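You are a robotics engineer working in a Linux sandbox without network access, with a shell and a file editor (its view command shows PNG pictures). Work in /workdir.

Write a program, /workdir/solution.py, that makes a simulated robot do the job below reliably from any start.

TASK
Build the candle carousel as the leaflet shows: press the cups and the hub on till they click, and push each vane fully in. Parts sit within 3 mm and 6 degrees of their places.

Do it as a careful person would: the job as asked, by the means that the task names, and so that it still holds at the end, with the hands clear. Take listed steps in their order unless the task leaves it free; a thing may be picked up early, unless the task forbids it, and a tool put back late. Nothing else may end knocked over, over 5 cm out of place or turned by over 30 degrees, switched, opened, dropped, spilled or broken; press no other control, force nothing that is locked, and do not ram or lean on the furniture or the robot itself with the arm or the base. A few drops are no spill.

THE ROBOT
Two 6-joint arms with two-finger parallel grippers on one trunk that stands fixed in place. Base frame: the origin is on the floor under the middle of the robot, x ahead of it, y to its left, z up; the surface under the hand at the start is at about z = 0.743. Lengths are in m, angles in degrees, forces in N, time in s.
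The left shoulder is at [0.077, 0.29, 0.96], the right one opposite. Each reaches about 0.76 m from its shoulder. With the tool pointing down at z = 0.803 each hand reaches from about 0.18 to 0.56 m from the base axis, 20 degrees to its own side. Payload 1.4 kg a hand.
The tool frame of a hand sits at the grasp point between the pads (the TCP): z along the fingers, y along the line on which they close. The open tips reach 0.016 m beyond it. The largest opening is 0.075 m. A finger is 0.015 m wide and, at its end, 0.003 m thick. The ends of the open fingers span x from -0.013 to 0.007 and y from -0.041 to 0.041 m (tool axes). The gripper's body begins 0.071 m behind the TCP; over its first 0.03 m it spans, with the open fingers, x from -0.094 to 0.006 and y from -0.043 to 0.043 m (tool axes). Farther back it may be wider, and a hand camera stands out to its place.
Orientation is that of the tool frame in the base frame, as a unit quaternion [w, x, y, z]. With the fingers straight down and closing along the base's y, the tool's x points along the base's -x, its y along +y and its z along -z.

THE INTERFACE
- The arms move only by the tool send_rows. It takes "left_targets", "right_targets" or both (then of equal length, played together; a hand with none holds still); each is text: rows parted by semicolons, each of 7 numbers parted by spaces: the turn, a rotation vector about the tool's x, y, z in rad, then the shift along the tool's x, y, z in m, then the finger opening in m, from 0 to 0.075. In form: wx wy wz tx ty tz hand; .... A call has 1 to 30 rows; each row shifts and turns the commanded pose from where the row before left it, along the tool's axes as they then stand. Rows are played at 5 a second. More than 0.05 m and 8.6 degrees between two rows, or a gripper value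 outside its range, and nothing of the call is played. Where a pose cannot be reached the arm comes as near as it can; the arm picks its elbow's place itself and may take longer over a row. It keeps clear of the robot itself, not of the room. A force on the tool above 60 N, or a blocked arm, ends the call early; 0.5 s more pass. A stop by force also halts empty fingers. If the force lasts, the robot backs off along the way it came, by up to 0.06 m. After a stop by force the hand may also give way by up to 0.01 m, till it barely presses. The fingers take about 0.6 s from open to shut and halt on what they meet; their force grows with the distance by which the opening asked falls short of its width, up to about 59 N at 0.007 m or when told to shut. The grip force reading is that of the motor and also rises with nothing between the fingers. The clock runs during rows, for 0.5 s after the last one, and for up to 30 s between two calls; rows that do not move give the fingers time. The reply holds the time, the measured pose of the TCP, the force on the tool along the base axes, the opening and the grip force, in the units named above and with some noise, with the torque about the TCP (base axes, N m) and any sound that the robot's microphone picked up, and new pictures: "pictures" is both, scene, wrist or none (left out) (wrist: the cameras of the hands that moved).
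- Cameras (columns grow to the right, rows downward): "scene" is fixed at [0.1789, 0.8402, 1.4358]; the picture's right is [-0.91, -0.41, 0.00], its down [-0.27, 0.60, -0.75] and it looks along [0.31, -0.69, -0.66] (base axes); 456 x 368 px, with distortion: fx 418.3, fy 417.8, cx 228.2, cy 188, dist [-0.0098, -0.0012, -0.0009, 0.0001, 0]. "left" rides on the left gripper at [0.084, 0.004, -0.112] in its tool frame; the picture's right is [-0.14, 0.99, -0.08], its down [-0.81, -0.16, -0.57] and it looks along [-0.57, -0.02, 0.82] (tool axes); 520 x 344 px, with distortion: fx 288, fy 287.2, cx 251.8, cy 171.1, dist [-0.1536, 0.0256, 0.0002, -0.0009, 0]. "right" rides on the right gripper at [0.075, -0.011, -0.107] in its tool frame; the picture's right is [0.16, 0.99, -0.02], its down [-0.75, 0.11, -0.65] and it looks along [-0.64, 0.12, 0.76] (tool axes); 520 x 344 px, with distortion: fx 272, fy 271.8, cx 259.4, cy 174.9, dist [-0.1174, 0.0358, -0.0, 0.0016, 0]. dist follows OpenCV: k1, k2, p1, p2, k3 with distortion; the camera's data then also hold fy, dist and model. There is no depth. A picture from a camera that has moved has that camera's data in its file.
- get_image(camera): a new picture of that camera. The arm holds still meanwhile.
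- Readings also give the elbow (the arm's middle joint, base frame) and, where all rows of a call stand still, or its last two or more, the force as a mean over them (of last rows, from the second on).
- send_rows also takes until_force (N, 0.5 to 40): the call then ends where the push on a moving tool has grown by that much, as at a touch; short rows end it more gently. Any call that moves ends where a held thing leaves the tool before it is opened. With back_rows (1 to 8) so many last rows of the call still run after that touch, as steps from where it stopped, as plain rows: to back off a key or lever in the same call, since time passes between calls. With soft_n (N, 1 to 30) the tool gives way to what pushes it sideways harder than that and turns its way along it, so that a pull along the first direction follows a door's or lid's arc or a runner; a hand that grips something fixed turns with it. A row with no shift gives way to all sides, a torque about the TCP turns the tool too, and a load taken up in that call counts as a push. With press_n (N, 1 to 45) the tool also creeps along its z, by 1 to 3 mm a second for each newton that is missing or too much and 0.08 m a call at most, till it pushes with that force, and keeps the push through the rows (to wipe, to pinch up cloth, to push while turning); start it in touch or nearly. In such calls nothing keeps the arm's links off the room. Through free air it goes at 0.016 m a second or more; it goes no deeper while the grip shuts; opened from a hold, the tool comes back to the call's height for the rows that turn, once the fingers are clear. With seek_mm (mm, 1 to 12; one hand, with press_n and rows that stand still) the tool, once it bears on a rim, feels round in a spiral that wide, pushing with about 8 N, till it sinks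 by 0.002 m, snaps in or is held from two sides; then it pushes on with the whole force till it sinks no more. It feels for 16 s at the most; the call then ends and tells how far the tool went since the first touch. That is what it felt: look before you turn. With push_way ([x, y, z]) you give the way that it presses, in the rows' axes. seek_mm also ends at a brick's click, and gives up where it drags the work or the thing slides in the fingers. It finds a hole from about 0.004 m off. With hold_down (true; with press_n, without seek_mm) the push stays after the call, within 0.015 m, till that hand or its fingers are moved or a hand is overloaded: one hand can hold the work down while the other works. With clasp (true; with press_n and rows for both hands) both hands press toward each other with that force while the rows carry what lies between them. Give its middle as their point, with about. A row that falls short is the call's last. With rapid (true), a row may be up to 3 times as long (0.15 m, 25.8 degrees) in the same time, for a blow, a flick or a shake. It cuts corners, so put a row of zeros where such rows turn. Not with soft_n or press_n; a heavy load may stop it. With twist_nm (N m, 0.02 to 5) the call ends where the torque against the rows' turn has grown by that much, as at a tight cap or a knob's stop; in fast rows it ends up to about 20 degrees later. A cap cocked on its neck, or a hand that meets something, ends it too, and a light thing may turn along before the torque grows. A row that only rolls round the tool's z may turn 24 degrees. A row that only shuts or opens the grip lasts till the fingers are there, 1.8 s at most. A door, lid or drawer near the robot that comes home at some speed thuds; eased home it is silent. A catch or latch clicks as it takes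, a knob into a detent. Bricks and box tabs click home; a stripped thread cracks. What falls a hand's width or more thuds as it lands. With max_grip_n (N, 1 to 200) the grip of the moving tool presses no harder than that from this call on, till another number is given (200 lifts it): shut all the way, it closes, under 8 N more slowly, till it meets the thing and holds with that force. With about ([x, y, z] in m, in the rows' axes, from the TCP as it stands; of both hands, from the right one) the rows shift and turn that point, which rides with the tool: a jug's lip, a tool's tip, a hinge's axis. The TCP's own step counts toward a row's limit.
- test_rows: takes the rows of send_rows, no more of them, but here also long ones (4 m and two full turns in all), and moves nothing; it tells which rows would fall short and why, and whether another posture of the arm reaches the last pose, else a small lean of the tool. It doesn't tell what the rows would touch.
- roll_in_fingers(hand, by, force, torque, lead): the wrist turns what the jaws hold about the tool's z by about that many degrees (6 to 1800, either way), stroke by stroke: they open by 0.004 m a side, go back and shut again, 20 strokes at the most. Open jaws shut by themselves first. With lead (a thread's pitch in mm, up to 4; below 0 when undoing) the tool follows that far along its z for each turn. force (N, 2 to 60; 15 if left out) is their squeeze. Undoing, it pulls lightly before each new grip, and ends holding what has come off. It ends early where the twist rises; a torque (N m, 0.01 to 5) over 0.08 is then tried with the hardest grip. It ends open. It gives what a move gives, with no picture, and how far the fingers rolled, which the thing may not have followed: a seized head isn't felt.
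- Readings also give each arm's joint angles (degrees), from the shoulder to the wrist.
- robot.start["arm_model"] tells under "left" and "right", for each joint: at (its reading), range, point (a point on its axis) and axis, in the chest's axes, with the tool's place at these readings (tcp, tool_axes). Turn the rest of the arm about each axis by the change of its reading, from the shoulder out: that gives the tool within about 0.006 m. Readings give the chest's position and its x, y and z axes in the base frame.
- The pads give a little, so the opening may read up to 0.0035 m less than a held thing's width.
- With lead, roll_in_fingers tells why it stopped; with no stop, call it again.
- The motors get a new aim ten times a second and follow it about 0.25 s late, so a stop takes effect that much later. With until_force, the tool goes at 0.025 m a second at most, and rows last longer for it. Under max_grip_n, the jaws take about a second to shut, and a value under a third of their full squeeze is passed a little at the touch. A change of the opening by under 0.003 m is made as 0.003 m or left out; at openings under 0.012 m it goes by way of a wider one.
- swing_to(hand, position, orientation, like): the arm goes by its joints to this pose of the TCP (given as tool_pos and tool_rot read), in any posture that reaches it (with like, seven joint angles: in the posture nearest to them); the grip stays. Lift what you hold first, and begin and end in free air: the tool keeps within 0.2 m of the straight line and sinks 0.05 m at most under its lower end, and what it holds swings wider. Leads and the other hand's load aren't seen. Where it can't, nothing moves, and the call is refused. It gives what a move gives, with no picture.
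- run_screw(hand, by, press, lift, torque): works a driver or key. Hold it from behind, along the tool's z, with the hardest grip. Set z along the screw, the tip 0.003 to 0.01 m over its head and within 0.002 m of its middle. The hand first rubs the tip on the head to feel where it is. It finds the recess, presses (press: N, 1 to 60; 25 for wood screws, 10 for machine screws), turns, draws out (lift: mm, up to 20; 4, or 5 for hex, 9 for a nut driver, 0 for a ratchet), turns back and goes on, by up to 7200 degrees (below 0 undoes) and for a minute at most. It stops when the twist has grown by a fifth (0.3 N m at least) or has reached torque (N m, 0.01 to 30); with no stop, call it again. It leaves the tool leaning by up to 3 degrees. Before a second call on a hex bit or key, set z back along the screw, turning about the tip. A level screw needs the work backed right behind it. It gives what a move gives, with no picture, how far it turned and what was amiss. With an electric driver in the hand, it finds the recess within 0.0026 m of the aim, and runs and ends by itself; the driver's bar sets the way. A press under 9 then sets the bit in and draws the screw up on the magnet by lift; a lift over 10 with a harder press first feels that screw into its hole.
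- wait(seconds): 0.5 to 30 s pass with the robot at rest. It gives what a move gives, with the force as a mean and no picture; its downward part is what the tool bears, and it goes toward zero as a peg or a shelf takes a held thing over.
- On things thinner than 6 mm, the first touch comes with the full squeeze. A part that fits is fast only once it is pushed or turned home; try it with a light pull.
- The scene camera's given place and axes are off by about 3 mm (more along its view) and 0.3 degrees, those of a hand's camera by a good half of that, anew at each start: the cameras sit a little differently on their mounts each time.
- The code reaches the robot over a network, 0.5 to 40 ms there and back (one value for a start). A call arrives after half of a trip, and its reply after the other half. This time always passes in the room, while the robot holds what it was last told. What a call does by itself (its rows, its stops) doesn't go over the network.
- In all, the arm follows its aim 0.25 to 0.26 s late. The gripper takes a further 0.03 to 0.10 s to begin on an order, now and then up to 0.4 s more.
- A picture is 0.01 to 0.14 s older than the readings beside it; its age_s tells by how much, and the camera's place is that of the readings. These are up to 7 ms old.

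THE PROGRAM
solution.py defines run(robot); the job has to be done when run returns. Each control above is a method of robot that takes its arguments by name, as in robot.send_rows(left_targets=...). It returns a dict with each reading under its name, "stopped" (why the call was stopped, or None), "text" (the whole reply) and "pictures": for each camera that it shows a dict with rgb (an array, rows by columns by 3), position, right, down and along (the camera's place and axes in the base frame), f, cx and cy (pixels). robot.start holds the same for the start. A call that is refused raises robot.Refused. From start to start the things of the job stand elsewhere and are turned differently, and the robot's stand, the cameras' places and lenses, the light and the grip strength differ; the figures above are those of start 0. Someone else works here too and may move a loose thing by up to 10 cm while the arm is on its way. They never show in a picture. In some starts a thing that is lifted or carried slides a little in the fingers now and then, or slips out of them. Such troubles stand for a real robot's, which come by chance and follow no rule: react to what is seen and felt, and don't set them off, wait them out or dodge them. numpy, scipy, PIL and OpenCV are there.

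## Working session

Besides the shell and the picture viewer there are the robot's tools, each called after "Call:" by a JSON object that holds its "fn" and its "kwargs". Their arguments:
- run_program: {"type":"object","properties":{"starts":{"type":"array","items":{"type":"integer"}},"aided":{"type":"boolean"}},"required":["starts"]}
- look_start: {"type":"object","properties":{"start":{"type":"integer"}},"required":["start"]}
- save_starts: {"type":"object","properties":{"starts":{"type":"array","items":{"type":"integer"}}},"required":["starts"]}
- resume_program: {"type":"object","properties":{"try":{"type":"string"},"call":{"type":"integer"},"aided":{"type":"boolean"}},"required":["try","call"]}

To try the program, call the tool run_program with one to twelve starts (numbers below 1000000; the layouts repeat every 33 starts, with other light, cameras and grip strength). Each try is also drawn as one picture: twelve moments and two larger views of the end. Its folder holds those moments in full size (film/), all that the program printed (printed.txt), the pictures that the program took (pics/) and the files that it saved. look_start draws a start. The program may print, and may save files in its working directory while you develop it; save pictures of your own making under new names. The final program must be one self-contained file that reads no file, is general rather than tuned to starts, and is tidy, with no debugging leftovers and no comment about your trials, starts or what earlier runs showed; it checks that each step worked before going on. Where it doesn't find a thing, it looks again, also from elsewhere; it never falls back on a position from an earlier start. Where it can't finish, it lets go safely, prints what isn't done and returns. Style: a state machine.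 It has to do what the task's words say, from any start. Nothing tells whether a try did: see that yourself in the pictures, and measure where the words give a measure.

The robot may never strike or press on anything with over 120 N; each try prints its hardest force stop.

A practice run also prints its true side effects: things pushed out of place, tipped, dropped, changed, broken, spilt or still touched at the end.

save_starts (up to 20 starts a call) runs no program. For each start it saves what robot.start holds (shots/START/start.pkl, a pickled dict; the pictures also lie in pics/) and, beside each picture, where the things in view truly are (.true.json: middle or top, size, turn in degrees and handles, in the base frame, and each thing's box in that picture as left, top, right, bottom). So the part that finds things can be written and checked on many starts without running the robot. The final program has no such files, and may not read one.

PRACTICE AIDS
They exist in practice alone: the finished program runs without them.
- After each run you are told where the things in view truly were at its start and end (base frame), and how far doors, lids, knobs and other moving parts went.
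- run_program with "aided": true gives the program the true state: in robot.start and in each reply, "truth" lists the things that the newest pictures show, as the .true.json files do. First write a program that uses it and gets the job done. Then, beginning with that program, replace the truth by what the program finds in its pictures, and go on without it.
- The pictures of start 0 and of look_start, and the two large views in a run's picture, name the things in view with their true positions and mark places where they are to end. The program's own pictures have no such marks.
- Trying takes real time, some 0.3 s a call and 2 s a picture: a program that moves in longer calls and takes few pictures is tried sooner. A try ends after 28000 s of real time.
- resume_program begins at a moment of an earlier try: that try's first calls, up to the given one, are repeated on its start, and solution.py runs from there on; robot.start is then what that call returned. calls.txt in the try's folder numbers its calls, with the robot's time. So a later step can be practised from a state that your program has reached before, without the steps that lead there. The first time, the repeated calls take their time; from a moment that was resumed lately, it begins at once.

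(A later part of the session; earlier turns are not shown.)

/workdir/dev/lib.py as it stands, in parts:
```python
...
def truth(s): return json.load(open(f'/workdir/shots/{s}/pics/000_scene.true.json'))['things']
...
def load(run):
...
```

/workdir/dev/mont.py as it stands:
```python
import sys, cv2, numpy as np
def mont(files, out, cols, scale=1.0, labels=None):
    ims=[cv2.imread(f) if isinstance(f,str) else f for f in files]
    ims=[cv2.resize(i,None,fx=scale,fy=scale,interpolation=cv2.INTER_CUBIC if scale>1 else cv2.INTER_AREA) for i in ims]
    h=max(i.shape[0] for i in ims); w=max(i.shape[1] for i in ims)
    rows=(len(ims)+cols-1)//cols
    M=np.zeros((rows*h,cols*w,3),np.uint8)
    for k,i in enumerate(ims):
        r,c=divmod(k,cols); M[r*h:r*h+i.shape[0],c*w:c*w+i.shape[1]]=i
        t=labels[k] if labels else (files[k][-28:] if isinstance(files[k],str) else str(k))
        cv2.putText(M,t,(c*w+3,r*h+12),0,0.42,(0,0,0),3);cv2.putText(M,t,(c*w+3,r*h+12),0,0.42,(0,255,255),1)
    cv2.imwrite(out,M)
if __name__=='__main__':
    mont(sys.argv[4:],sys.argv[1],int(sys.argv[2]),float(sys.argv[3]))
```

```bash
cd /workdir && cat src/f_find.py dev/lib.py dev/hook.py dev/e9.py dev/d1.py
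```

```text
# ---------------------------------------------------------------------------
# Finding parts: pictures are laid onto levels above the table, where only
# the colours and edges that truly lie at that height agree between them.
# ---------------------------------------------------------------------------

CELL = 2 * MM
RAIL_HEIGHT = 14 * MM


class Overview:
    def __init__(self, views, low=(0.14, -0.66), high=(0.86, 0.74)):
        self.views, self.low = views, np.array(low)
        self.coarse = np.ceil((np.array(high) - low) / (4 * CELL)).astype(int)
        self.levels = {}

    def level(self, height):
        """Edges (their direction doubled, as complex numbers), redness and greenness at a height."""
        if height not in self.levels:
            cells = (np.moveaxis(np.indices(self.coarse), 0, -1) * 4 + 1.5) * CELL + self.low
            points = np.dstack([cells, np.full(self.coarse, height)])
            sums, total = 0, 0.3
            for view in self.views:
                near = np.minimum(0.4 / length(points - view.eye), 1) ** 3 * unit(view.eye - points)[..., 2]
                sight = cv2.resize(np.dstack([view.project(points), near]).astype(np.float32), None, fx=4, fy=4)
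                colour = sample(view.colour, sight[..., :2])
                weight = sight[..., 2] * (sample(view.free, sight[..., :2]) > 7)
                down, across = np.gradient(colour, axis=(0, 1))
                edges = ((down + 1j * across) ** 2).sum(2)
                sums = sums + weight * np.array([edges / (abs(edges) + 60), np.clip(redness(colour) / 0.15 - 2.2, 0, 1),
                                                 np.clip(greenness(colour) / 0.1 - 0.5, 0, 1)])
                total = total + weight
            self.levels[height] = sums / total
        edges, red, green = self.levels[height]
        return edges, red.real, green.real

    def outline_votes(self, corners, height, blur=0.6):
        """How well a flat outline lies on edges, for each place of its origin."""
        half = int(length(corners).max() / CELL + 3 * blur) + 2
        kernel = np.zeros((2 * half + 1,) * 2, complex)
        for a, b in zip(corners, np.roll(corners, -1, 0)):
            cells = np.round(half - np.linspace(a, b, 100)[:, :2] / CELL).astype(int)
            np.add.at(kernel, tuple(cells.T), -np.exp(-2j * heading(b - a)) * length(b - a))
        kernel = ndimage.gaussian_filter(kernel / abs(kernel).sum(), blur)
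        return signal.fftconvolve(self.level(height)[0], kernel, "same").real

    def guesses(self, kind, floor, scale):
        """Poses in which a part of this kind may stand at this height, the likeliest first."""
        def circle(radius, height, blur=0.6):
            return self.outline_votes(turned((radius, 0)) * MM * scale, floor + height * MM * scale, blur)

        def colour(channel, *heights):
            votes = [ndimage.gaussian_filter(self.level(floor + height * MM * scale)[channel], 2.5) for height in heights]
            return np.min(votes, 0)

        yaws = None
        if kind == "vane":
            outline = np.array([(x, y, 0) for x, y in (TAB + BLADE)[::2] + (TAB + BLADE)[::-2]]) * MM * scale
            turns = np.arange(0, 360, 5) * DEG
            votes = np.array([self.outline_votes(carry(turn(EZ, a), outline), floor + 4 * MM, 0.9) for a in turns], np.float32)
            votes, yaws, floor = votes.max(0), turns[votes.argmax(0)], floor + 2 * MM
        else:
            votes = {"foot": lambda: np.max([circle(radius, 12, 1.5) for radius in range(102, 124, 3)], 0),
                     "cup": lambda: (circle(18, 12) + circle(10, 28)) / 2,
                     "spindle": lambda: circle(60, 8),
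                     "candle": lambda: colour(1, 12, 28, 42),
                     "fir": lambda: colour(2, 28, 42),
                     "hub": lambda: colour(1, 42) - 0.5 * colour(1, 8)}[kind]()
        peaks = np.argwhere((votes == ndimage.maximum_filter(votes, 15)) & (votes > 0.08))
        return [pose([*(self.low + peak * CELL), floor], EZ * (0 if yaws is None else yaws[tuple(peak)]))
                for peak in peaks[np.argsort(-votes[tuple(peaks.T)])]]


def find_turn(part, views, others=()):
    """Turn the foot, spindle or hub about its axis so that its studs, pegs or faces lie as the pictures show."""
    if part.kind == "hub":
        tries = [Part("hub", part.pose @ turn(EZ, a * DEG), part.scale) for a in (0, 15, 30, -15)]
        scores = [fit({hub: freedoms((2, 2, 1), (0, 0, 5))}, views, others)[0] for hub in tries]
        part.pose = tries[np.argmax(scores)].pose
    elif part.kind in ("foot", "spindle"):
        pins = (STUDS if part.kind == "foot" else PEGS) + (0, 0, 4)
        turns = np.arange(-180 / len(pins), 180 / len(pins)) * DEG
        points = part.point([carry(turn(EZ, a), pins * MM) for a in turns]).reshape(-1, 3)
        votes = np.zeros(len(turns))
        for view in views:
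            pixels = view.project(points)
            seen = sample(view.free, pixels) > 5
            for other in others:
                seen &= ~other.hides(points, view.eye)
            brass = np.where(seen, yellowness(sample(view.colour, pixels)), 1.0).reshape(len(turns), -1).T.ravel()
            brass = ndimage.white_tophat(brass, 15 if part.kind == "foot" else 25, mode="wrap")
            votes += (np.minimum(brass, 0.2).reshape(len(pins), -1).T * seen.reshape(len(turns), -1)).sum(1)
        part.pose = part.pose @ turn(EZ, turns[ndimage.gaussian_filter1d(votes, 1.5, mode="wrap").argmax()])


def nearest_views(views, place, count=7):
    seeing = [view for view in views if sample(view.free, view.project(place + ring([0, 2, 4], 0.01))).max() > 8]
    return sorted(seeing, key=lambda view: length(view.eye - place))[:count]


def overlap(part, others):
    tree = cKDTree(part.skin()[::5, :2])
    return any((tree.query(other.skin()[::9, :2], distance_upper_bound=3 * MM)[0] < 1).mean() > 0.3
               or (cKDTree(other.skin()[::3, :2]).query(part.middle()[:2])[0] < 4 * MM) for other in others)


def find_standing(kind, count, overview, floor, scale, known):
    """Up to count parts of a kind that stand at this height, apart from the known things."""
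    found = []
    doubt = freedoms((6, 6, 7), growth=0.04) if scale is None else freedoms((2, 2, 1.5), (0, 0, 2 * (kind == "vane")))
    guesses = (Part(kind, at, scale or 1.0) for at in overview.guesses(kind, floor, scale or 1.0))
    for part in itertools.islice((part for part in guesses if not overlap(part, known)), count + 4):
        views = nearest_views(overview.views, part.middle())
        if kind != "hub":
            fit({part: doubt}, views, known)
        find_turn(part, views, known)
        found.append((fit({part: freedoms((1, 1, 1), (0, 0, 2), 0.01 * (scale is None))}, views, known)[0], part))
    chosen = []
    for score, part in sorted(found, key=lambda pair: -pair[0]):
        part.score = score
        if score > 0.45 and len(chosen) < count and not overlap(part, chosen):
            chosen.append(part)
    find_standing.found = found
    return chosen
import glob, pickle, sys, time, json
for f in sorted(glob.glob('/workdir/src/*.py')): exec(compile(open(f).read(), f, 'exec'))
from mont import mont
np.set_printoptions(precision=2, suppress=True, linewidth=200)
class FakeArm: pass
def read_tool(r, side):
    q = r[side + '_tool_rot']; return pose(r[side + '_tool_pos'], Rotation.from_quat(q[1:] + q[:1]).as_rotvec())
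def old_views(run, cals, tags=('cal',)):
    V = []; prev = {s: np.zeros(6) for s in SIDES}
    for tag, side, cp, cR, r in pickle.load(open(f'/workdir/runs/{run}/log.pkl', 'rb')):
        if side is None or side + '_tool_pos' not in r: continue
        a = FakeArm(); a.read_tool = read_tool(r, side); a.angles = posture_for(side, a.read_tool)[0]; a.play = np.clip((a.angles - prev[side]) / 0.005, -1, 1); prev[side] = a.angles
        if tag in tags and r['pictures']:
            a.width = r[side + '_gripper_width']; a.calibration = cals[side]
            v = View(r['pictures'][side], a); v.truth = r.get('truth'); v.side = side; V.append(v)
    return V
def truth(s): return json.load(open(f'/workdir/shots/{s}/pics/000_scene.true.json'))['things']
def plane_image(v, origin, right, up, x0, x1, y0, y1, res, grid=None):
    X, Y = np.meshgrid(np.arange(x0, x1, res), np.arange(y1, y0, -res))
    uv = v.project(origin + X[..., None] * right + Y[..., None] * up).astype(np.float32)
    im = cv2.remap(v.rgb, uv, None, cv2.INTER_CUBIC)[..., ::-1].copy()
    if grid:
        for x in np.arange(np.ceil(x0 / grid), x1 / grid):
            for y in np.arange(np.ceil(y0 / grid), y1 / grid):
                cv2.circle(im, (int(round((x * grid - x0) / res)), int(round((y1 - y * grid) / res))), 2 if x == 0 or y == 0 else 1, (255, 255, 0) if (x % 2 == 0 and y % 2 == 0) else (255, 0, 0), -1)
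    return im
def overlay(v, parts, others=(), crop=None, zoom=3, size=None):
    im = cv2.resize(v.rgb[..., ::-1], None, fx=zoom, fy=zoom, interpolation=cv2.INTER_CUBIC); allp = []
    for p in parts:
        px = outline_of(p, v, [*parts, *others])[1]; allp.append(px)
        for q in (px + 0.5) * zoom - 0.5: cv2.circle(im, tuple(np.round(q * 16).astype(int)), 14, (255, 255, 0), -1, cv2.LINE_AA, 4)
    if crop and len(allp[0]):
        a = np.maximum(allp[0].min(0) - crop, 0).astype(int) * zoom; b = (allp[0].max(0) + crop).astype(int) * zoom; im = im[a[1]:b[1], a[0]:b[0]]
    if size: s = min(size[0] / im.shape[1], size[1] / im.shape[0]); im = cv2.resize(im, None, fx=s, fy=s, interpolation=cv2.INTER_AREA if s < 1 else cv2.INTER_CUBIC)
    return im[::-1, ::-1].copy()
def load_cals(s):
    cal = pickle.load(open('/workdir/tmp/cal2.pkl', 'rb')); cals = {k: Calibration(k) for k in SIDES}
    for k in SIDES: cals[k].adopt(cal[s][k])
    return cals
def load(run):
    D = pickle.load(open(f'/workdir/runs/{run}/dev.pkl', 'rb')); cals = {k: Calibration(k) for k in SIDES}
    for k in SIDES: cals[k].adopt(D['cals'][k])
    class Lazy(dict):
        def __len__(s): return len(D['views'])
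        def __missing__(s, i):
            v = View.__new__(View); v.__dict__.update(D['views'][i]); v.calibration = cals[v.side]
            v.colour = cv2.GaussianBlur(v.rgb.astype(np.float32), (0, 0), 0.7); v.locate(); v.free = v._beside_hand(); s[i] = v; return v
    D['calibrations'] = cals
    return Lazy(), D


import pickle, time
np.set_printoptions(precision=2, suppress=True, linewidth=200)
OUT = open('dev.txt', 'w')
def say(*a): print(*a, file=OUT, flush=True)
VIEWS = []
def pack(v):
    d = dict(v.__dict__); [d.pop(k, None) for k in ('colour', 'free', 'calibration')]; d['side'] = v.calibration.side; return d
_look = Arm.look
def look(self, *a, **k):
    v = _look(self, *a, **k); v.number = len(VIEWS); VIEWS.append(pack(v)); return v
Arm.look = look
_call = Arm._call
KNOWN = set()
def call(self, name, **a):
    r = _call(self, name, **a); self.reply = r
    odd = {k: v for k, v in r.items() if k not in self.robot.start and 'mean' not in k and 'allow' not in k and k != 'truth'}
    if odd: say('   !!', r['time_s'], odd)
    return r
Arm._call = call
def save(arms, **k): pickle.dump(dict(views=VIEWS, cals={a.side: a.calibration.values for a in arms}, **k), open('dev.pkl', 'wb'))
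SURVEY = np.array([(-35, 5, 5, 70, -5, -10), (-45, 25, -5, 65, 10, 20), (-50, 30, -20, 76, 35, -70), (-35, 5, 20, 65, 20, -70),
                   (-30, -15, 20, 70, 25, -70), (0, -20, 30, 70, -35, -75), (0, 5, 0, 70, -10, 10), (-5, 0, 20, 75, 30, 35),
                   (10, -20, 15, 75, 0, 55), (25, -20, 30, 65, -20, 75), (50, 10, 0, 70, -35, 50), (40, 0, 5, 76, -25, -15),
                   (30, -10, 45, 20, 10, -45)]) * DEG
def run(robot):
    arms = []; arms += [Arm(robot, s, arms) for s in SIDES]; L, R = arms
    def go(A, q):
        g = SIDES[A.side]; A.follow(Space(A, 0.83, np.zeros((1, 3)), A.other.posture).route(A.posture, q * (g, 1, 1, 1, g, g)))
    try:
        go(R, np.array([20, -15, 15, 65, 0, 0]) * DEG)
        for A in arms:
            for q in SURVEY[::int(SIDES[A.side])]: go(A, q); A.look()
    finally: save(arms)
from lib import *
import os
N={'foot':'foot','spindle':'spindle','fir':'fir','candle':'red candle','vane':'vane','cup':'cup'}
for run in sys.argv[1:]:
    s=int(run.split('start')[1]); V,D=load(run); V=[V[i] for i in range(26)]; t=time.time()
    for c in D['calibrations'].values(): c.adopt(c.USUAL)
    for v in V: v.locate()
    marks,e=calibrate(V,list(D['calibrations'].values())); t1=time.time()
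    print(run,'misfit %.2f'%e,len(marks),*[c.values[0]/DEG for c in D['calibrations'].values()])
    O=Overview(V); parts=find_standing('foot',1,O,0.743,None,[]); foot=parts[0]; T=truth(s%33)
    print('  foot %.2f k %.3f true %.3f'%(foot.score,foot.scale,T[0]['size'][0]/.224),['%.2f'%x for x,_ in find_standing.found])
    for kind,n in (('spindle',1),('candle',4),('fir',3),('hub',1),('vane',6),('cup',4)):
        parts+=find_standing(kind,n,O,foot.place[2]+RAIL_HEIGHT*(kind=='vane'),foot.scale,parts); print('  ',kind,' '.join('%.2f'%x for x,_ in find_standing.found),end=';')
    E=[]
    for t_ in T:
        c=[(p.point((.05,0,-.002)) if p.kind=='vane' else p.place)-[*t_['centre'][:2],t_['foot_top_z'][0]] for p in parts if N.get(p.kind,'#') in t_['name']]
        E.append(min(c,key=length)*1000 if c else [99]*3)
    E=np.array(E); print('\n   err mean',E.mean(0),'max dev',abs(E-E.mean(0)).max(0),'yaw foot %.1f spindle %.1f'%(wrap(heading(foot.pose[:,0])/DEG-T[0]['yaw']-45,90),wrap(heading(parts[1].pose[:,0])/DEG-T[1]['yaw']-30,120)),len(parts),'%.1fs %.1fs'%(t1-t,time.time()-t1))
    pickle.dump(dict(parts=[(p.kind,p.pose,p.scale) for p in parts],marks=marks,cals={k:c.values for k,c in D['calibrations'].items()}),open(f'/workdir/tmp/scene{s}.pkl','wb'))
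```

View /workdir/start0/pics/000_scene.png

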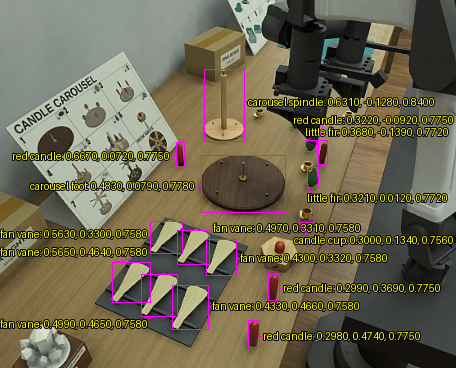

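```bash
cd /workdir && cat dev/e8.py dev/m5.py dev/d2.py dev/d3.py dev/m7.py dev/mont.py; cat shots/0/pics/000_scene.true.json | head -c 3000; ls runs/009_start4 runs/011_start0; cat runs/011_start0/dev.txt
```

```text
def jgo(A, T):
    g = A.calibration.motor_angles(T); n = int(abs(g - A.angles).max() / (4 * DEG)) + 1
    A.follow(np.linspace(A.angles, g, n + 1)[1:])
def bearing(A, p): return heading(p - shoulder(A.side))
def watch(A, p, dist, pitch):
    T = hand_pose((0, 0, 0), bearing(A, p), pitch * DEG); T[:3, 3] = p - T[:3, :3] @ (A.lens + dist * np.array([-0.4, 0, 0.917])); jgo(A, T); return A.look()
def pick(A, part, h, pitch, depth=0.004):
    G = lambda: hand_pose(part.point((0, 0, h)), bearing(A, part.place), pitch * DEG) @ pose((0, 0, -depth))
    A.opening = 0.06
    jgo(A, nudged(G() @ pose((0, 0, -0.07)), (0, 0, 0.06))); v0 = A.look(); A.glide(G() @ pose((0, 0, -0.06))); v1 = A.look()
    s = fit({part: freedoms((4, 4, 2))}, [v0, v1]); say('pick', part.kind, s, part.place * 1000)
    A.settle(G()); v2 = A.look(); s = fit({part: freedoms((2, 2, 2))}, [v0, v1, v2]); say('  at', s, part.place * 1000, 'err', (A.tool - G())[:3, 3] * 1000)
    A.fingers(0); A.held, A.hold = part, inverse(A.tool) @ part.pose; say('  width', A.width, A.hold[:3, 3] * 1000)
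    A.glide(nudged(A.tool, (0, 0, 0.09))); inhand(A)
def inhand(A):
    v = A.look(); h0 = A.hold; s = fit({A.held: freedoms((2, 1, 2), (1, 3, 1), axes=A.tool[:3, :3])}, [v], slack=0)
    A.hold = inverse(A.tool) @ A.held.pose; say('  inhand', v.number, s, A.hold[:3, 3] * 1000, rotvec_of(A.hold @ inverse(h0)) / DEG)
def place(A, seat, base, rise, offset, forces):
    part = A.held
    def goal(up, off=(0, 0, 0)):
        T = inverse(A.hold); T = turn(EZ, bearing(A, seat()) - heading(T[:3, 2])) @ T
        return nudged(T, seat() + EZ * up + off)
    A.glide(goal(0.09), 0.03); A.settle(goal(rise + 0.008))
    for i in range(2):
        vs = [A.look(), A.other.look()]
        s = fit({part: freedoms((1, 1, 1), (1, 1, 1)), base: freedoms((2, 2, 1), (0, 0, 1))}, vs, slack=1.5 * MM); A.hold = inverse(A.tool) @ part.pose
        say('  hover', vs[0].number, s, (part.place - seat()) * 1000, 'tilt', part.pose[:2, 2] / DEG)
        A.settle(goal(rise + 0.004, np.array(offset) * MM), 0.7 * MM)
    st = lambda tag: say('   ', tag, (part.place - seat()) * 1000, 'tilt', part.pose[:2, 2] / DEG, 'F', A.force, 'w', A.width)
    st('over')
    for up in np.arange(rise + 0.001, -0.001, -0.003): A.glide(goal(up, np.array(offset) * MM)); A.stay(2); st('up %.0f' % (up * 1000))
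    a = A.calibration.motor_angles(goal(0, np.array(offset) * MM))
    for f in forces: A.drive([a + A.bend(-EZ * f, part.place)] * 3); st('f %d' % f)
    A.drive([A.angles] * 3); st('relax'); inhand(A); A.other.look(); st('seen')
    A.held = None; A.fingers(A.width + 0.02); A.glide(A.tool @ pose((0, 0, -0.06))); v = A.look()
    s = fit({part: freedoms((2, 2, 3), (2, 2, 0)), base: freedoms((2, 2, 1), (0, 0, 1))}, [v, A.other.look()], slack=1.5 * MM); st('free %s %d' % (s, v.number))
    A.glide(nudged(A.tool, (0, 0, 0.06)))
def run(robot):
    arms = []; arms += [Arm(robot, s, arms) for s in SIDES]; L, R = arms
    cal = pickle.load(open('/workdir/tmp/cal2.pkl', 'rb'))[0]
    for A in arms: A.calibration.values = cal[A.side]
    k, z = 0.951, 0.743
    try:
        foot = Part('foot', pose((0.483, 0.079, z), EZ * -25 * DEG), k)
        vs = [watch(L, foot.place, 0.3, 15), watch(R, foot.place, 0.36, 35)]
        say(fit({foot: freedoms((4, 4, 2), (0, 0, 2))}, vs), foot.place * 1000)
        stud = min(STUDS * MM, key=lambda s: length(foot.point(s) - (0.3, 0.1, z)))
        watch(R, foot.point(stud) + EZ * 0.02, 0.24, 40)
        cup = Part('cup', pose((0.3, 0.134, z)), k); pick(L, cup, 0.023, 25, 0.011)
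        place(L, lambda: foot.point(stud), foot, 0.006, (1.5, 0, 0), (3, 6, 9, 12, 15, 20, 25, 30, 35))
        candle = Part('candle', pose((0.299, 0.369, z)), k); pick(L, candle, 0.045, 25)
        place(L, lambda: cup.point((0, 0, 0.012)), cup, 0.016, (0, 2, 0), (3, 6, 9, 12, 15))
    finally: save(arms)
t0=__import__('time').time()
from lib import *
print('load',time.time()-t0,{k:len(s) for k,s in SKINS.items()})
V = old_views('009_start4', load_cals(4)); k=1.0625; z=0.746; ims=[]
for kind,at,vs,yaw in [('foot',pose((0.503,0.125,z),EZ*(-83+45)*DEG),[1,14,2,13,15,16,17,18],3),('cup',pose((0.425,-0.346,z)),[26,24,25,23],0),('candle',pose((0.35,0.209,z)),[4,1,2,3,5,6],0),('fir',pose((0.385,0.45,z)),[4,7,8,9,3,1],0),
   ('spindle',pose((0.608,-0.098,z),EZ*(-84+30)*DEG),[22,20,19,21],20),('hub',pose((0.347,0.280,z),EZ*47.7*DEG),[5,6,1,2,3,4],3),('vane',pose((0.49,0.327,z+.016),EZ*-86*DEG)@pose((-.053,0,0)),[0,1,2,3,6,7],3)]:
    p=Part(kind,at,k); t=time.time(); s=fit({p:freedoms((3,3,2),(0,0,yaw),0.02)},[V[i] for i in vs])
    print(kind,'%.2f %.2fs'%(s[0],time.time()-t),p.place*1000,'%.1f %.4f'%(heading(p.pose[:,0])/DEG,p.scale))
    ims+=[overlay(V[i],[p],crop=10,zoom=4,size=(460,400)) for i in vs[:2 if kind not in('candle','fir') else 1]]
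mont(ims,'/workdir/tmp/a.png',4,1)
from lib import *
N={'foot':'foot','spindle':'spindle','fir':'fir','candle':'red candle','vane':'vane','cup':'cup'}
K={}
for s in (0,1,2,3,5,6,8,9):
    parts=[Part(*p) for p in pickle.load(open(f'/workdir/tmp/scene{s}.pkl','rb'))['parts']]
    for t_ in truth(s):
        c=[((p.point((.05,0,-.002)) if p.kind=='vane' else p.place)-[*t_['centre'][:2],t_['foot_top_z'][0]],p.kind) for p in parts if N.get(p.kind,'#') in t_['name']]
        e,k=min(c,key=lambda x:length(x[0])); K.setdefault(k,[]).append(e*1000)
for k,v in K.items(): print(k,np.mean(v,0),np.std(v,0))
V,D=load('012_start0'); S=pickle.load(open(f'/workdir/tmp/scene0.pkl','rb'))
for k,c in D['calibrations'].items(): c.adopt(S['cals'][k])
V=[V[i] for i in range(26)]; parts=[Part(*p) for p in S['parts']]; ims=[]
for p in [p for p in parts if p.kind=='fir'][:2]+[p for p in parts if p.kind=='cup'][:1]:
    ims+=[overlay(v,[p],crop=10,zoom=5,size=(250,280)) for v in nearest_views(V,p.middle())]
mont(ims,'../tmp/a.png',7,1)
from lib import *
K={}
for s in range(33):
    T=truth(s)
    for t in T: K.setdefault(t['name'],[]).append(np.r_[np.array(t['size'])/T[0]['size'][0]*224,(t['foot_top_z'][0]-T[0]['foot_top_z'][0])*1000])
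for k,v in K.items(): print(k,np.mean(v,0),np.std(v,0))
for gamma in (1,2.2):
  K={}
  for s in (0,1,2,3,5,6,8,9):
    V,D=load(f'012_start{s}'); S=pickle.load(open(f'/workdir/tmp/scene{s}.pkl','rb'))
    for k,c in D['calibrations'].items(): c.adopt(S['cals'][k])
    V=[V[i] for i in range(26)]; parts=[Part(*p) for p in S['parts']]; T=truth(s); k=T[0]['size'][0]/.224; z=T[0]['foot_top_z'][0]
    for v in V: v.colour=cv2.GaussianBlur((v.rgb.astype(np.float32)/200)**gamma*200,(0,0),0.7)
    for p in parts:
        vs=nearest_views(V,p.middle()); d=p.middle()-np.mean([v.eye for v in vs],0); p.pose=nudged(p.pose,d/d[2]*(z+(p.kind=='vane')*.016-p.place[2])); p.scale=k
        sc=fit({p:freedoms((2,2,0),(0,0,1),0.03)},vs,parts); K.setdefault(p.kind,[]).append((p.scale/k*100-100,sc[0]))
  for k,v in K.items(): print(gamma,k,np.mean(v,0),np.std(v,0))
from lib import *
V = old_views('009_start4', load_cals(4)); k=1.0625; z=0.745
def side(i, p, w, z0, z1, res):
    v = V[i]; p = np.array(p); d = unit((p - v.eye) * (1,1,0)); r = np.cross(d, EZ)
    return plane_image(v, p, r*k, EZ*k, -w, w, z0, z1, res, 0.005)
mont([side(i,(0.6055,-0.098,z),.07,-.03,.04,.00025) for i in (26,14,4,23,20,3)],'../tmp/a.png',3,1)
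import sys, cv2, numpy as np
def mont(files, out, cols, scale=1.0, labels=None):
    ims=[cv2.imread(f) if isinstance(f,str) else f for f in files]
    ims=[cv2.resize(i,None,fx=scale,fy=scale,interpolation=cv2.INTER_CUBIC if scale>1 else cv2.INTER_AREA) for i in ims]
    h=max(i.shape[0] for i in ims); w=max(i.shape[1] for i in ims)
    rows=(len(ims)+cols-1)//cols
    M=np.zeros((rows*h,cols*w,3),np.uint8)
    for k,i in enumerate(ims):
        r,c=divmod(k,cols); M[r*h:r*h+i.shape[0],c*w:c*w+i.shape[1]]=i
        t=labels[k] if labels else (files[k][-28:] if isinstance(files[k],str) else str(k))
        cv2.putText(M,t,(c*w+3,r*h+12),0,0.42,(0,0,0),3);cv2.putText(M,t,(c*w+3,r*h+12),0,0.42,(0,255,255),1)
    cv2.imwrite(out,M)
if __name__=='__main__':
    mont(sys.argv[4:],sys.argv[1],int(sys.argv[2]),float(sys.argv[3]))
{"time_s": 0.0, "things": [{"name": "carousel foot", "centre": [0.483, 0.079, 0.778], "size": [0.213, 0.213, 0.07], "yaw": -70.0, "tilt": 0, "foot_top_z": [0.743, 0.813], "box": [201, 155, 285, 212]}, {"name": "carousel spindle", "centre": [0.631, -0.128, 0.84], "size": [0.115, 0.115, 0.195], "yaw": -159.0, "tilt": 0, "foot_top_z": [0.743, 0.938], "box": [204, 69, 244, 141]}, {"name": "little fir", "centre": [0.321, 0.012, 0.772], "size": [0.028, 0.028, 0.059], "yaw": 152.0, "tilt": 0, "foot_top_z": [0.743, 0.802], "box": [307, 167, 318, 187]}, {"name": "little fir", "centre": [0.368, -0.139, 0.772], "size": [0.028, 0.028, 0.059], "yaw": -95.0, "tilt": 0, "foot_top_z": [0.743, 0.802], "box": [305, 140, 316, 151]}, {"name": "little fir", "centre": [0.44, -0.233, 0.772], "size": [0.028, 0.028, 0.059], "yaw": -125.0, "tilt": 0, "foot_top_z": [0.743, 0.802]}, {"name": "red candle", "centre": [0.299, 0.369, 0.775], "size": [0.017, 0.017, 0.065], "yaw": 165.0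, "tilt": 0, "foot_top_z": [0.743, 0.807], "box": [268, 274, 279, 300]}, {"name": "red candle", "centre": [0.667, 0.072, 0.775], "size": [0.017, 0.017, 0.065], "yaw": 104.0, "tilt": 0, "foot_top_z": [0.743, 0.807], "box": [176, 142, 184, 167]}, {"name": "red candle", "centre": [0.298, 0.474, 0.775], "size": [0.017, 0.017, 0.065], "yaw": -37.0, "tilt": 0, "foot_top_z": [0.743, 0.807], "box": [248, 320, 259, 347]}, {"name": "red candle", "centre": [0.322, -0.092, 0.775], "size": [0.017, 0.017, 0.065], "yaw": 118.0, "tilt": 0, "foot_top_z": [0.743, 0.807], "box": [318, 140, 327, 164]}, {"name": "fan vane", "centre": [0.433, 0.466, 0.758], "size": [0.095, 0.042, 0.004], "yaw": -91.0, "tilt": 0, "foot_top_z": [0.757, 0.76], "box": [172, 285, 208, 329]}, {"name": "fan vane", "centre": [0.499, 0.465, 0.758], "size": [0.095, 0.042, 0.004], "yaw": -91.0, "tilt": 0, "foot_top_z": [0.757, 0.76], "box": [141, 274, 177, 316]}, {"name": "fan vane", "centre": [0.565, 0.464, 0.758], "size": [0.095, 0.042, 0.004], "yaw": -91.0, "tilt": 0, "foot_top_z": [0.757, 0.76], "box": [112, 262, 150, 302]}, {"name": "fan vane", "centre": [0.43, 0.332, 0.758], "size": [0.095, 0.042, 0.004], "yaw": -91.0, "tilt": 0, "foot_top_z": [0.757, 0.76], "box": [206, 239, 236, 275]}, {"name": "fan vane", "centre": [0.497, 0.331, 0.758], "size": [0.095, 0.042, 0.004], "yaw": -91.0, "tilt": 0, "foot_top_z": [0.757, 0.76], "box": [177, 230, 209, 264]}, {"name": "fan vane", "centre": [0.563, 0.33, 0.758], "size": [0.095, 0.042, 0.004], "yaw": -91.0, "tilt": 0, "foot_top_z": [0.757, 0.76], "box": [150, 221, 182, 253]}, {"name": "candle cup", "centre": [0.3, 0.134, 0.756], "size": [0.034, 0.034, 0.027], "yaw": 66.0, "tilt": 0, "foot_top_z": [0.743, 0.769], "box": [299, 207, 313, 222]}]}runs/009_start4:
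calls.txt
film
film.png
log.pkl
pics
printed.txt
solution.py

runs/011_start0:
calls.txt
dev.pkl
dev.txt
film
film.png
pics
printed.txt
solution.py
[np.float64(0.7118809203112635)] [479.33  79.02 738.08]
pick cup [np.float64(0.6122266665288494)] [293.65 131.93 739.92]
   !! 19.4 {'left hand out of reach, approached as far as the arm can': 'row 5 (row 5: the arm would meet the other arm; short by 0.004 m and 0.0 degrees)'}
```

```bash
cd /workdir && ls runs/005_start0/pics runs/006_start0/pics | head -80; cat runs/005_start0/printed.txt | head -20; ls runs/011_start0/film
```

```text
runs/005_start0/pics:
000_left.json
000_left.png
000_right.json
000_right.png
000_scene.json
000_scene.png
003_left.json
003_left.png
005_left.json
005_left.png
006_left.json
006_left.png
007_left.json
007_left.png
009_left.json
009_left.png
010_left.json
010_left.png
011_left.json
011_left.png
012_left.json
012_left.png
014_left.json
014_left.png
015_left.json
015_left.png
016_left.json
016_left.png
018_left.json
018_left.png
019_left.json
019_left.png
020_left.json
020_left.png
022_left.json
022_left.png
023_left.json
023_left.png
024_left.json
024_left.png
025_left.json
025_left.png
027_left.json
027_left.png
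028_right.json
028_right.png
029_right.json
029_right.png
031_right.json
031_right.png
032_right.json
032_right.png
033_right.json
033_right.png

runs/006_start0/pics:
000_left.json
000_left.png
000_right.json
000_right.png
000_scene.json
000_scene.png
003_right.json
003_right.png
005_right.json
005_right.png
006_right.json
006_right.png
007_right.json
007_right.png
008_right.json
008_right.png
011_right.json
011_right.png
013_right.json
013_right.png
016_right.json
016_right.png
018_right.json
           t=1.7 right cmd [ 0.3  -0.3   0.97] err [-1.6  3.3 -1.2] rot [-0.5  0.3  0. ] F [-1.5 -0.2 -1.3] w 0.0749 
           t=3.1 left cmd [0.35 0.2  0.97] err [ 0.5 -1.5  0.2] rot [ 0.1  0.2 -0.2] F [ 2.1 -2.8  1.8] w 0.0749 
leaf [0.5877 0.2239 0.9132] 60.091897289021674
leaf       t=5.4 left cmd [0.5877 0.2239 0.9132] err [-5.8  1.6 -0.6] rot [0.2 0.5 0. ] F [-0.9  0.9  0.3] w 0.0749 
leaf [0.7596 0.3092 0.9717] 4.003511254365879
leaf       t=7.6 left cmd [0.7596 0.3092 0.9717] err [ 1.1 -4.4  1.6] rot [ 0.1 -0.5 -0.3] F [-5.2  0.4 -1.1] w 0.0749 
leaf [0.7602 0.1985 0.9717] 0.22948086676377777
leaf [0.7624 0.0875 0.9717] -12.377829304065722
leaf [0.7254 0.0875 0.8987] 13.137648516402063
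leaf       t=9.7 left cmd [0.7254 0.0875 0.8987] err [-2.   5.1  7. ] rot [-0.1  0.1  0.3] F [-3.6  0.7 -0.1] w 0.0749 
leaf [0.7232 0.1985 0.8987] 26.727074587113016
leaf       t=11.3 left cmd [0.7232 0.1985 0.8987] err [-1.2  4.5 -4.3] rot [ 0.2  0.6 -0.2] F [ 3.2 -0.8 -0.6] w 0.0749 
leaf [0.7226 0.3092 0.8987] 30.81611572351123
leaf       t=12.8 left cmd [0.7226 0.3092 0.8987] err [ 0.3 -0.1 -2.8] rot [ 0.1  0.3 -0.2] F [ 3.3  0.7 -0.6] w 0.0749 
leaf [0.6846 0.3092 0.8267] 53.3620294861886
leaf       t=14.4 left cmd [0.6846 0.3092 0.8267] err [ 0.4 -1.9  5.5] rot [ 0.2 -0.1 -0.3] F [ 4.7 -0.5 -2. ] w 0.0749 
leaf [0.6852 0.1985 0.8267] 48.97664687643194
leaf       t=15.9 left cmd [0.6852 0.1985 0.8267] err [-0.8  1.4  4.7] rot [ 0.  -0.2 -0. ] F [-2.5  1.4  1. ] w 0.0749 
leaf [0.6874 0.0875 0.8267] 34.478542444178835
leaf       t=17.5 left cmd [0.6874 0.0875 0.8267] err [-1.2  2.7  2.2] rot [-0.1 -0.3  0.1] F [-3.   1.1  0.6] w 0.0749 
00_0s.png
01_0s.png
02_8s.png
03_8s.png
04_8s.png
05_14s.png
06_14s.png
07_19s.png
08_19s.png
09_19s.png
10_19s.png
11_19s.png
```

View /workdir/runs/005_start0/film.png

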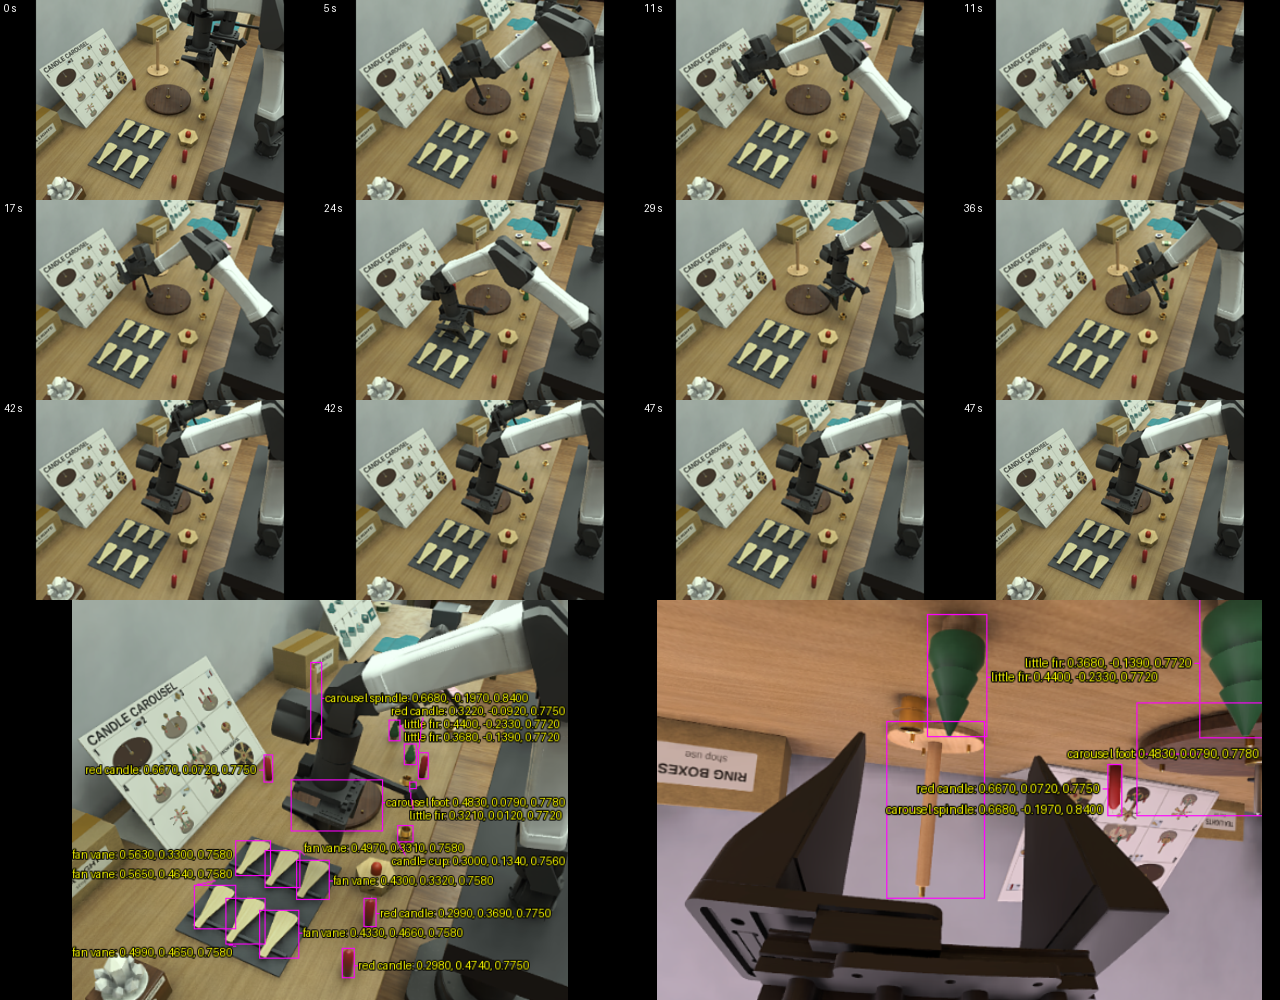

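```bash
cd /workdir && cat dev/mr.py; cd dev && python3 -c "
from mont import mont
import cv2
ims=[cv2.imread(f'../runs/005_start0/pics/{n:03d}_left.png')[::-1,::-1].copy() for n in (3,5,6,9,10,11,14,15,16)]
mont(ims,'../tmp/a.png',3,1)"
```

```text
import sys,cv2,glob
from mont import mont
# mr.py out cols scale files... : wrist pictures turned upright
fs=sys.argv[4:]
mont([cv2.imread(f)[::-1,::-1].copy() if 'scene' not in f else cv2.imread(f) for f in fs],sys.argv[1],int(sys.argv[2]),float(sys.argv[3]),[f.split('/')[-1] for f in fs])
```

View /workdir/tmp/a.png

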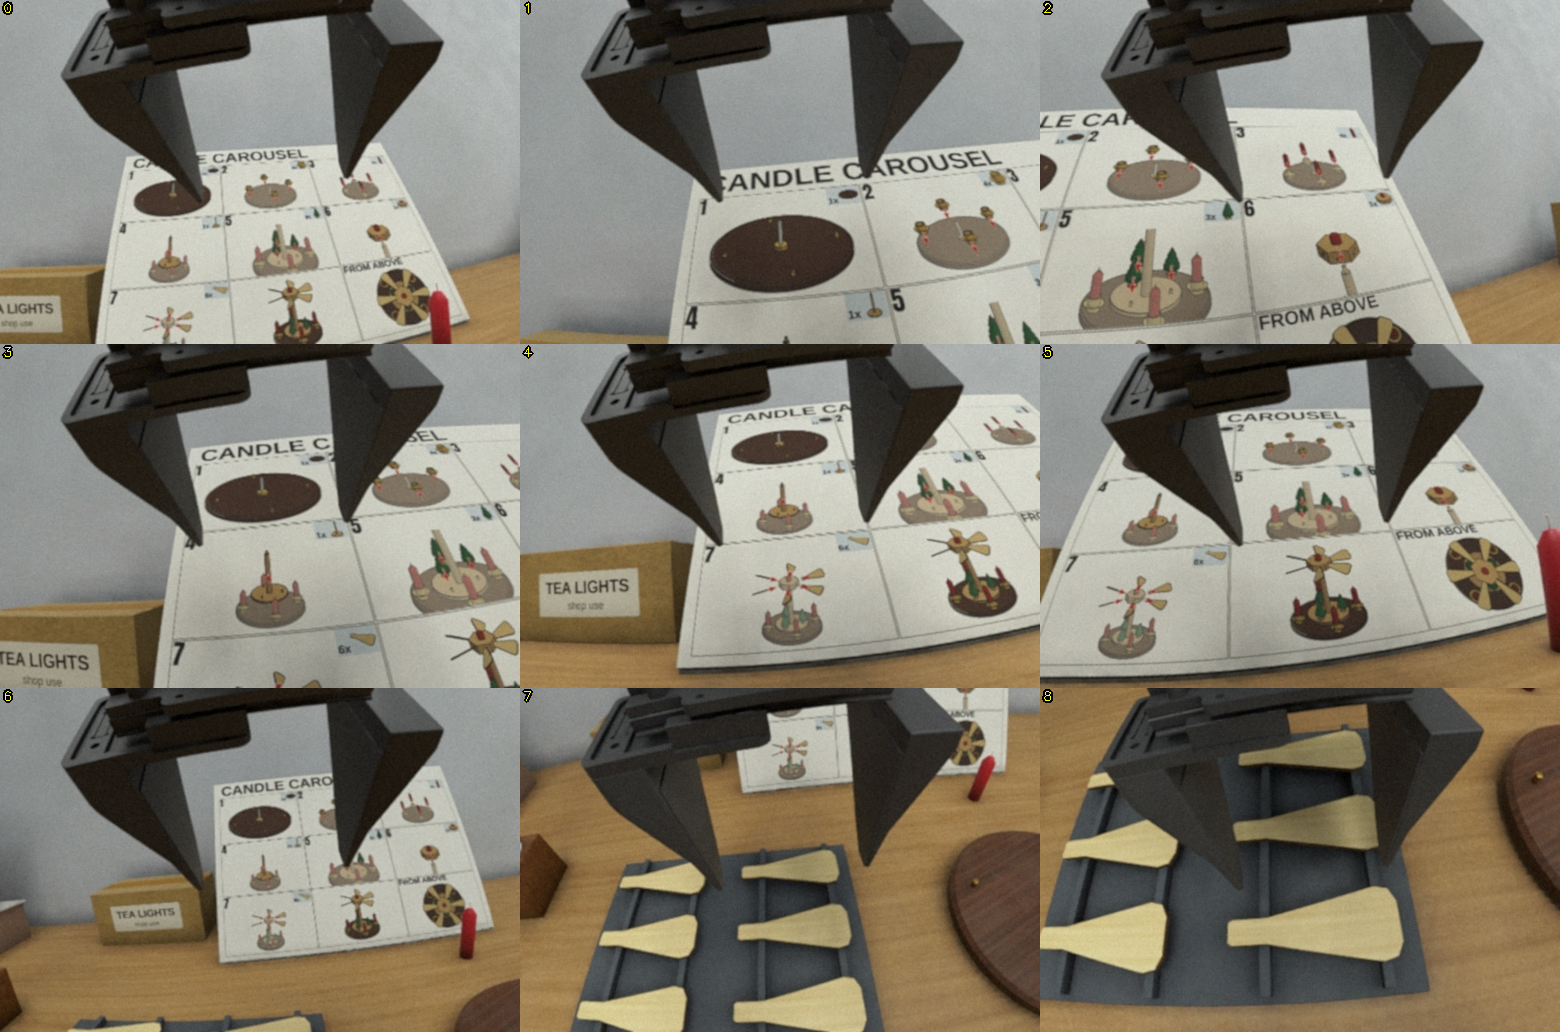

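Call:
{"fn": "save_starts", "kwargs": {"starts": [33,66,34,67,37,70]}}

```text
shots/33: start.pkl, pics/000_scene.true.json, pics/000_right.true.json, pics/000_left.true.json
shots/66: start.pkl, pics/000_scene.true.json, pics/000_right.true.json, pics/000_left.true.json
shots/34: start.pkl, pics/000_scene.true.json, pics/000_right.true.json, pics/000_left.true.json
shots/67: start.pkl, pics/000_scene.true.json, pics/000_right.true.json, pics/000_left.true.json
shots/37: start.pkl, pics/000_scene.true.json, pics/000_right.true.json, pics/000_left.true.json
shots/70: start.pkl, pics/000_scene.true.json, pics/000_right.true.json, pics/000_left.true.json
```

```bash
cd /workdir/dev && python3 -c "
from lib import *
ims=[]
for s in (0,33,66,1,34,67,4,37,70):
    T=truth(s); print(s,T[0]['size'][0],T[0]['yaw'],' '.join('%s(%.2f,%.2f)'%(t['name'].split()[-1][:3],*t['centre'][:2]) for t in T))
    ims.append(pickle.load(open(f'../shots/{s}/start.pkl','rb'))['pictures']['scene']['rgb'][...,::-1].copy())
mont(ims,'../tmp/a.png',3,1)"
```

```text
0 0.213 -70.0 foo(0.48,0.08) spi(0.63,-0.13) fir(0.32,0.01) fir(0.37,-0.14) fir(0.44,-0.23) can(0.30,0.37) can(0.67,0.07) can(0.30,0.47) can(0.32,-0.09) van(0.43,0.47) van(0.50,0.47) van(0.56,0.46) van(0.43,0.33) van(0.50,0.33) van(0.56,0.33) cup(0.30,0.13)
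33 0.213 -70.0 foo(0.48,0.08) spi(0.63,-0.13) fir(0.32,0.01) fir(0.37,-0.14) fir(0.44,-0.23) can(0.30,0.37) can(0.67,0.07) can(0.30,0.47) can(0.32,-0.09) van(0.43,0.47) van(0.50,0.47) van(0.56,0.46) van(0.43,0.33) van(0.50,0.33) van(0.56,0.33) cup(0.30,0.13)
66 0.213 -70.0 foo(0.48,0.08) spi(0.63,-0.13) fir(0.32,0.01) fir(0.37,-0.14) fir(0.44,-0.23) can(0.30,0.37) can(0.67,0.07) can(0.30,0.47) can(0.32,-0.09) van(0.43,0.47) van(0.50,0.47) van(0.56,0.46) van(0.43,0.33) van(0.50,0.33) van(0.56,0.33) cup(0.30,0.13)
1 0.225 -103.0 foo(0.56,0.05) spi(0.62,-0.27) fir(0.47,-0.25) fir(0.38,0.33) fir(0.35,-0.12) can(0.34,0.14) can(0.31,0.33) can(0.38,-0.17) can(0.44,-0.36) van(0.49,0.39) van(0.56,0.39) van(0.62,0.40) van(0.50,0.27) van(0.56,0.27) van(0.63,0.27) cup(0.37,-0.07)
34 0.225 -103.0 foo(0.56,0.05) spi(0.62,-0.27) fir(0.47,-0.25) fir(0.38,0.33) fir(0.35,-0.12) can(0.34,0.14) can(0.31,0.33) can(0.38,-0.17) can(0.44,-0.36) van(0.49,0.39) van(0.56,0.39) van(0.62,0.40) van(0.50,0.27) van(0.56,0.27) van(0.63,0.27) cup(0.37,-0.07)
67 0.225 -103.0 foo(0.56,0.05) spi(0.62,-0.27) fir(0.47,-0.25) fir(0.38,0.33) fir(0.35,-0.12) can(0.34,0.14) can(0.31,0.33) can(0.38,-0.17) can(0.44,-0.36) van(0.49,0.39) van(0.56,0.39) van(0.62,0.40) van(0.50,0.27) van(0.56,0.27) van(0.63,0.27) cup(0.37,-0.07)
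4 0.238 -83.0 foo(0.50,0.12) spi(0.61,-0.10) fir(0.37,-0.05) fir(0.39,0.45) fir(0.48,-0.08) can(0.69,0.16) can(0.35,0.21) can(0.40,0.62) can(0.33,0.02) van(0.48,0.47) van(0.55,0.47) van(0.61,0.47) van(0.49,0.33) van(0.56,0.33) van(0.62,0.34) cup(0.35,0.10)
37 0.238 -83.0 foo(0.50,0.12) spi(0.61,-0.10) fir(0.37,-0.05) fir(0.39,0.45) fir(0.48,-0.08) can(0.69,0.16) can(0.35,0.21) can(0.40,0.62) can(0.33,0.02) van(0.48,0.46) van(0.55,0.47) van(0.61,0.47) van(0.49,0.33) van(0.56,0.33) van(0.62,0.34) cup(0.35,0.10)
70 0.238 -83.0 foo(0.50,0.12) spi(0.61,-0.10) fir(0.37,-0.05) fir(0.39,0.45) fir(0.48,-0.08) can(0.69,0.16) can(0.35,0.21) can(0.40,0.62) can(0.33,0.02) van(0.48,0.46) van(0.55,0.47) van(0.61,0.47) van(0.49,0.33) van(0.56,0.33) van(0.62,0.34) cup(0.35,0.10)
```

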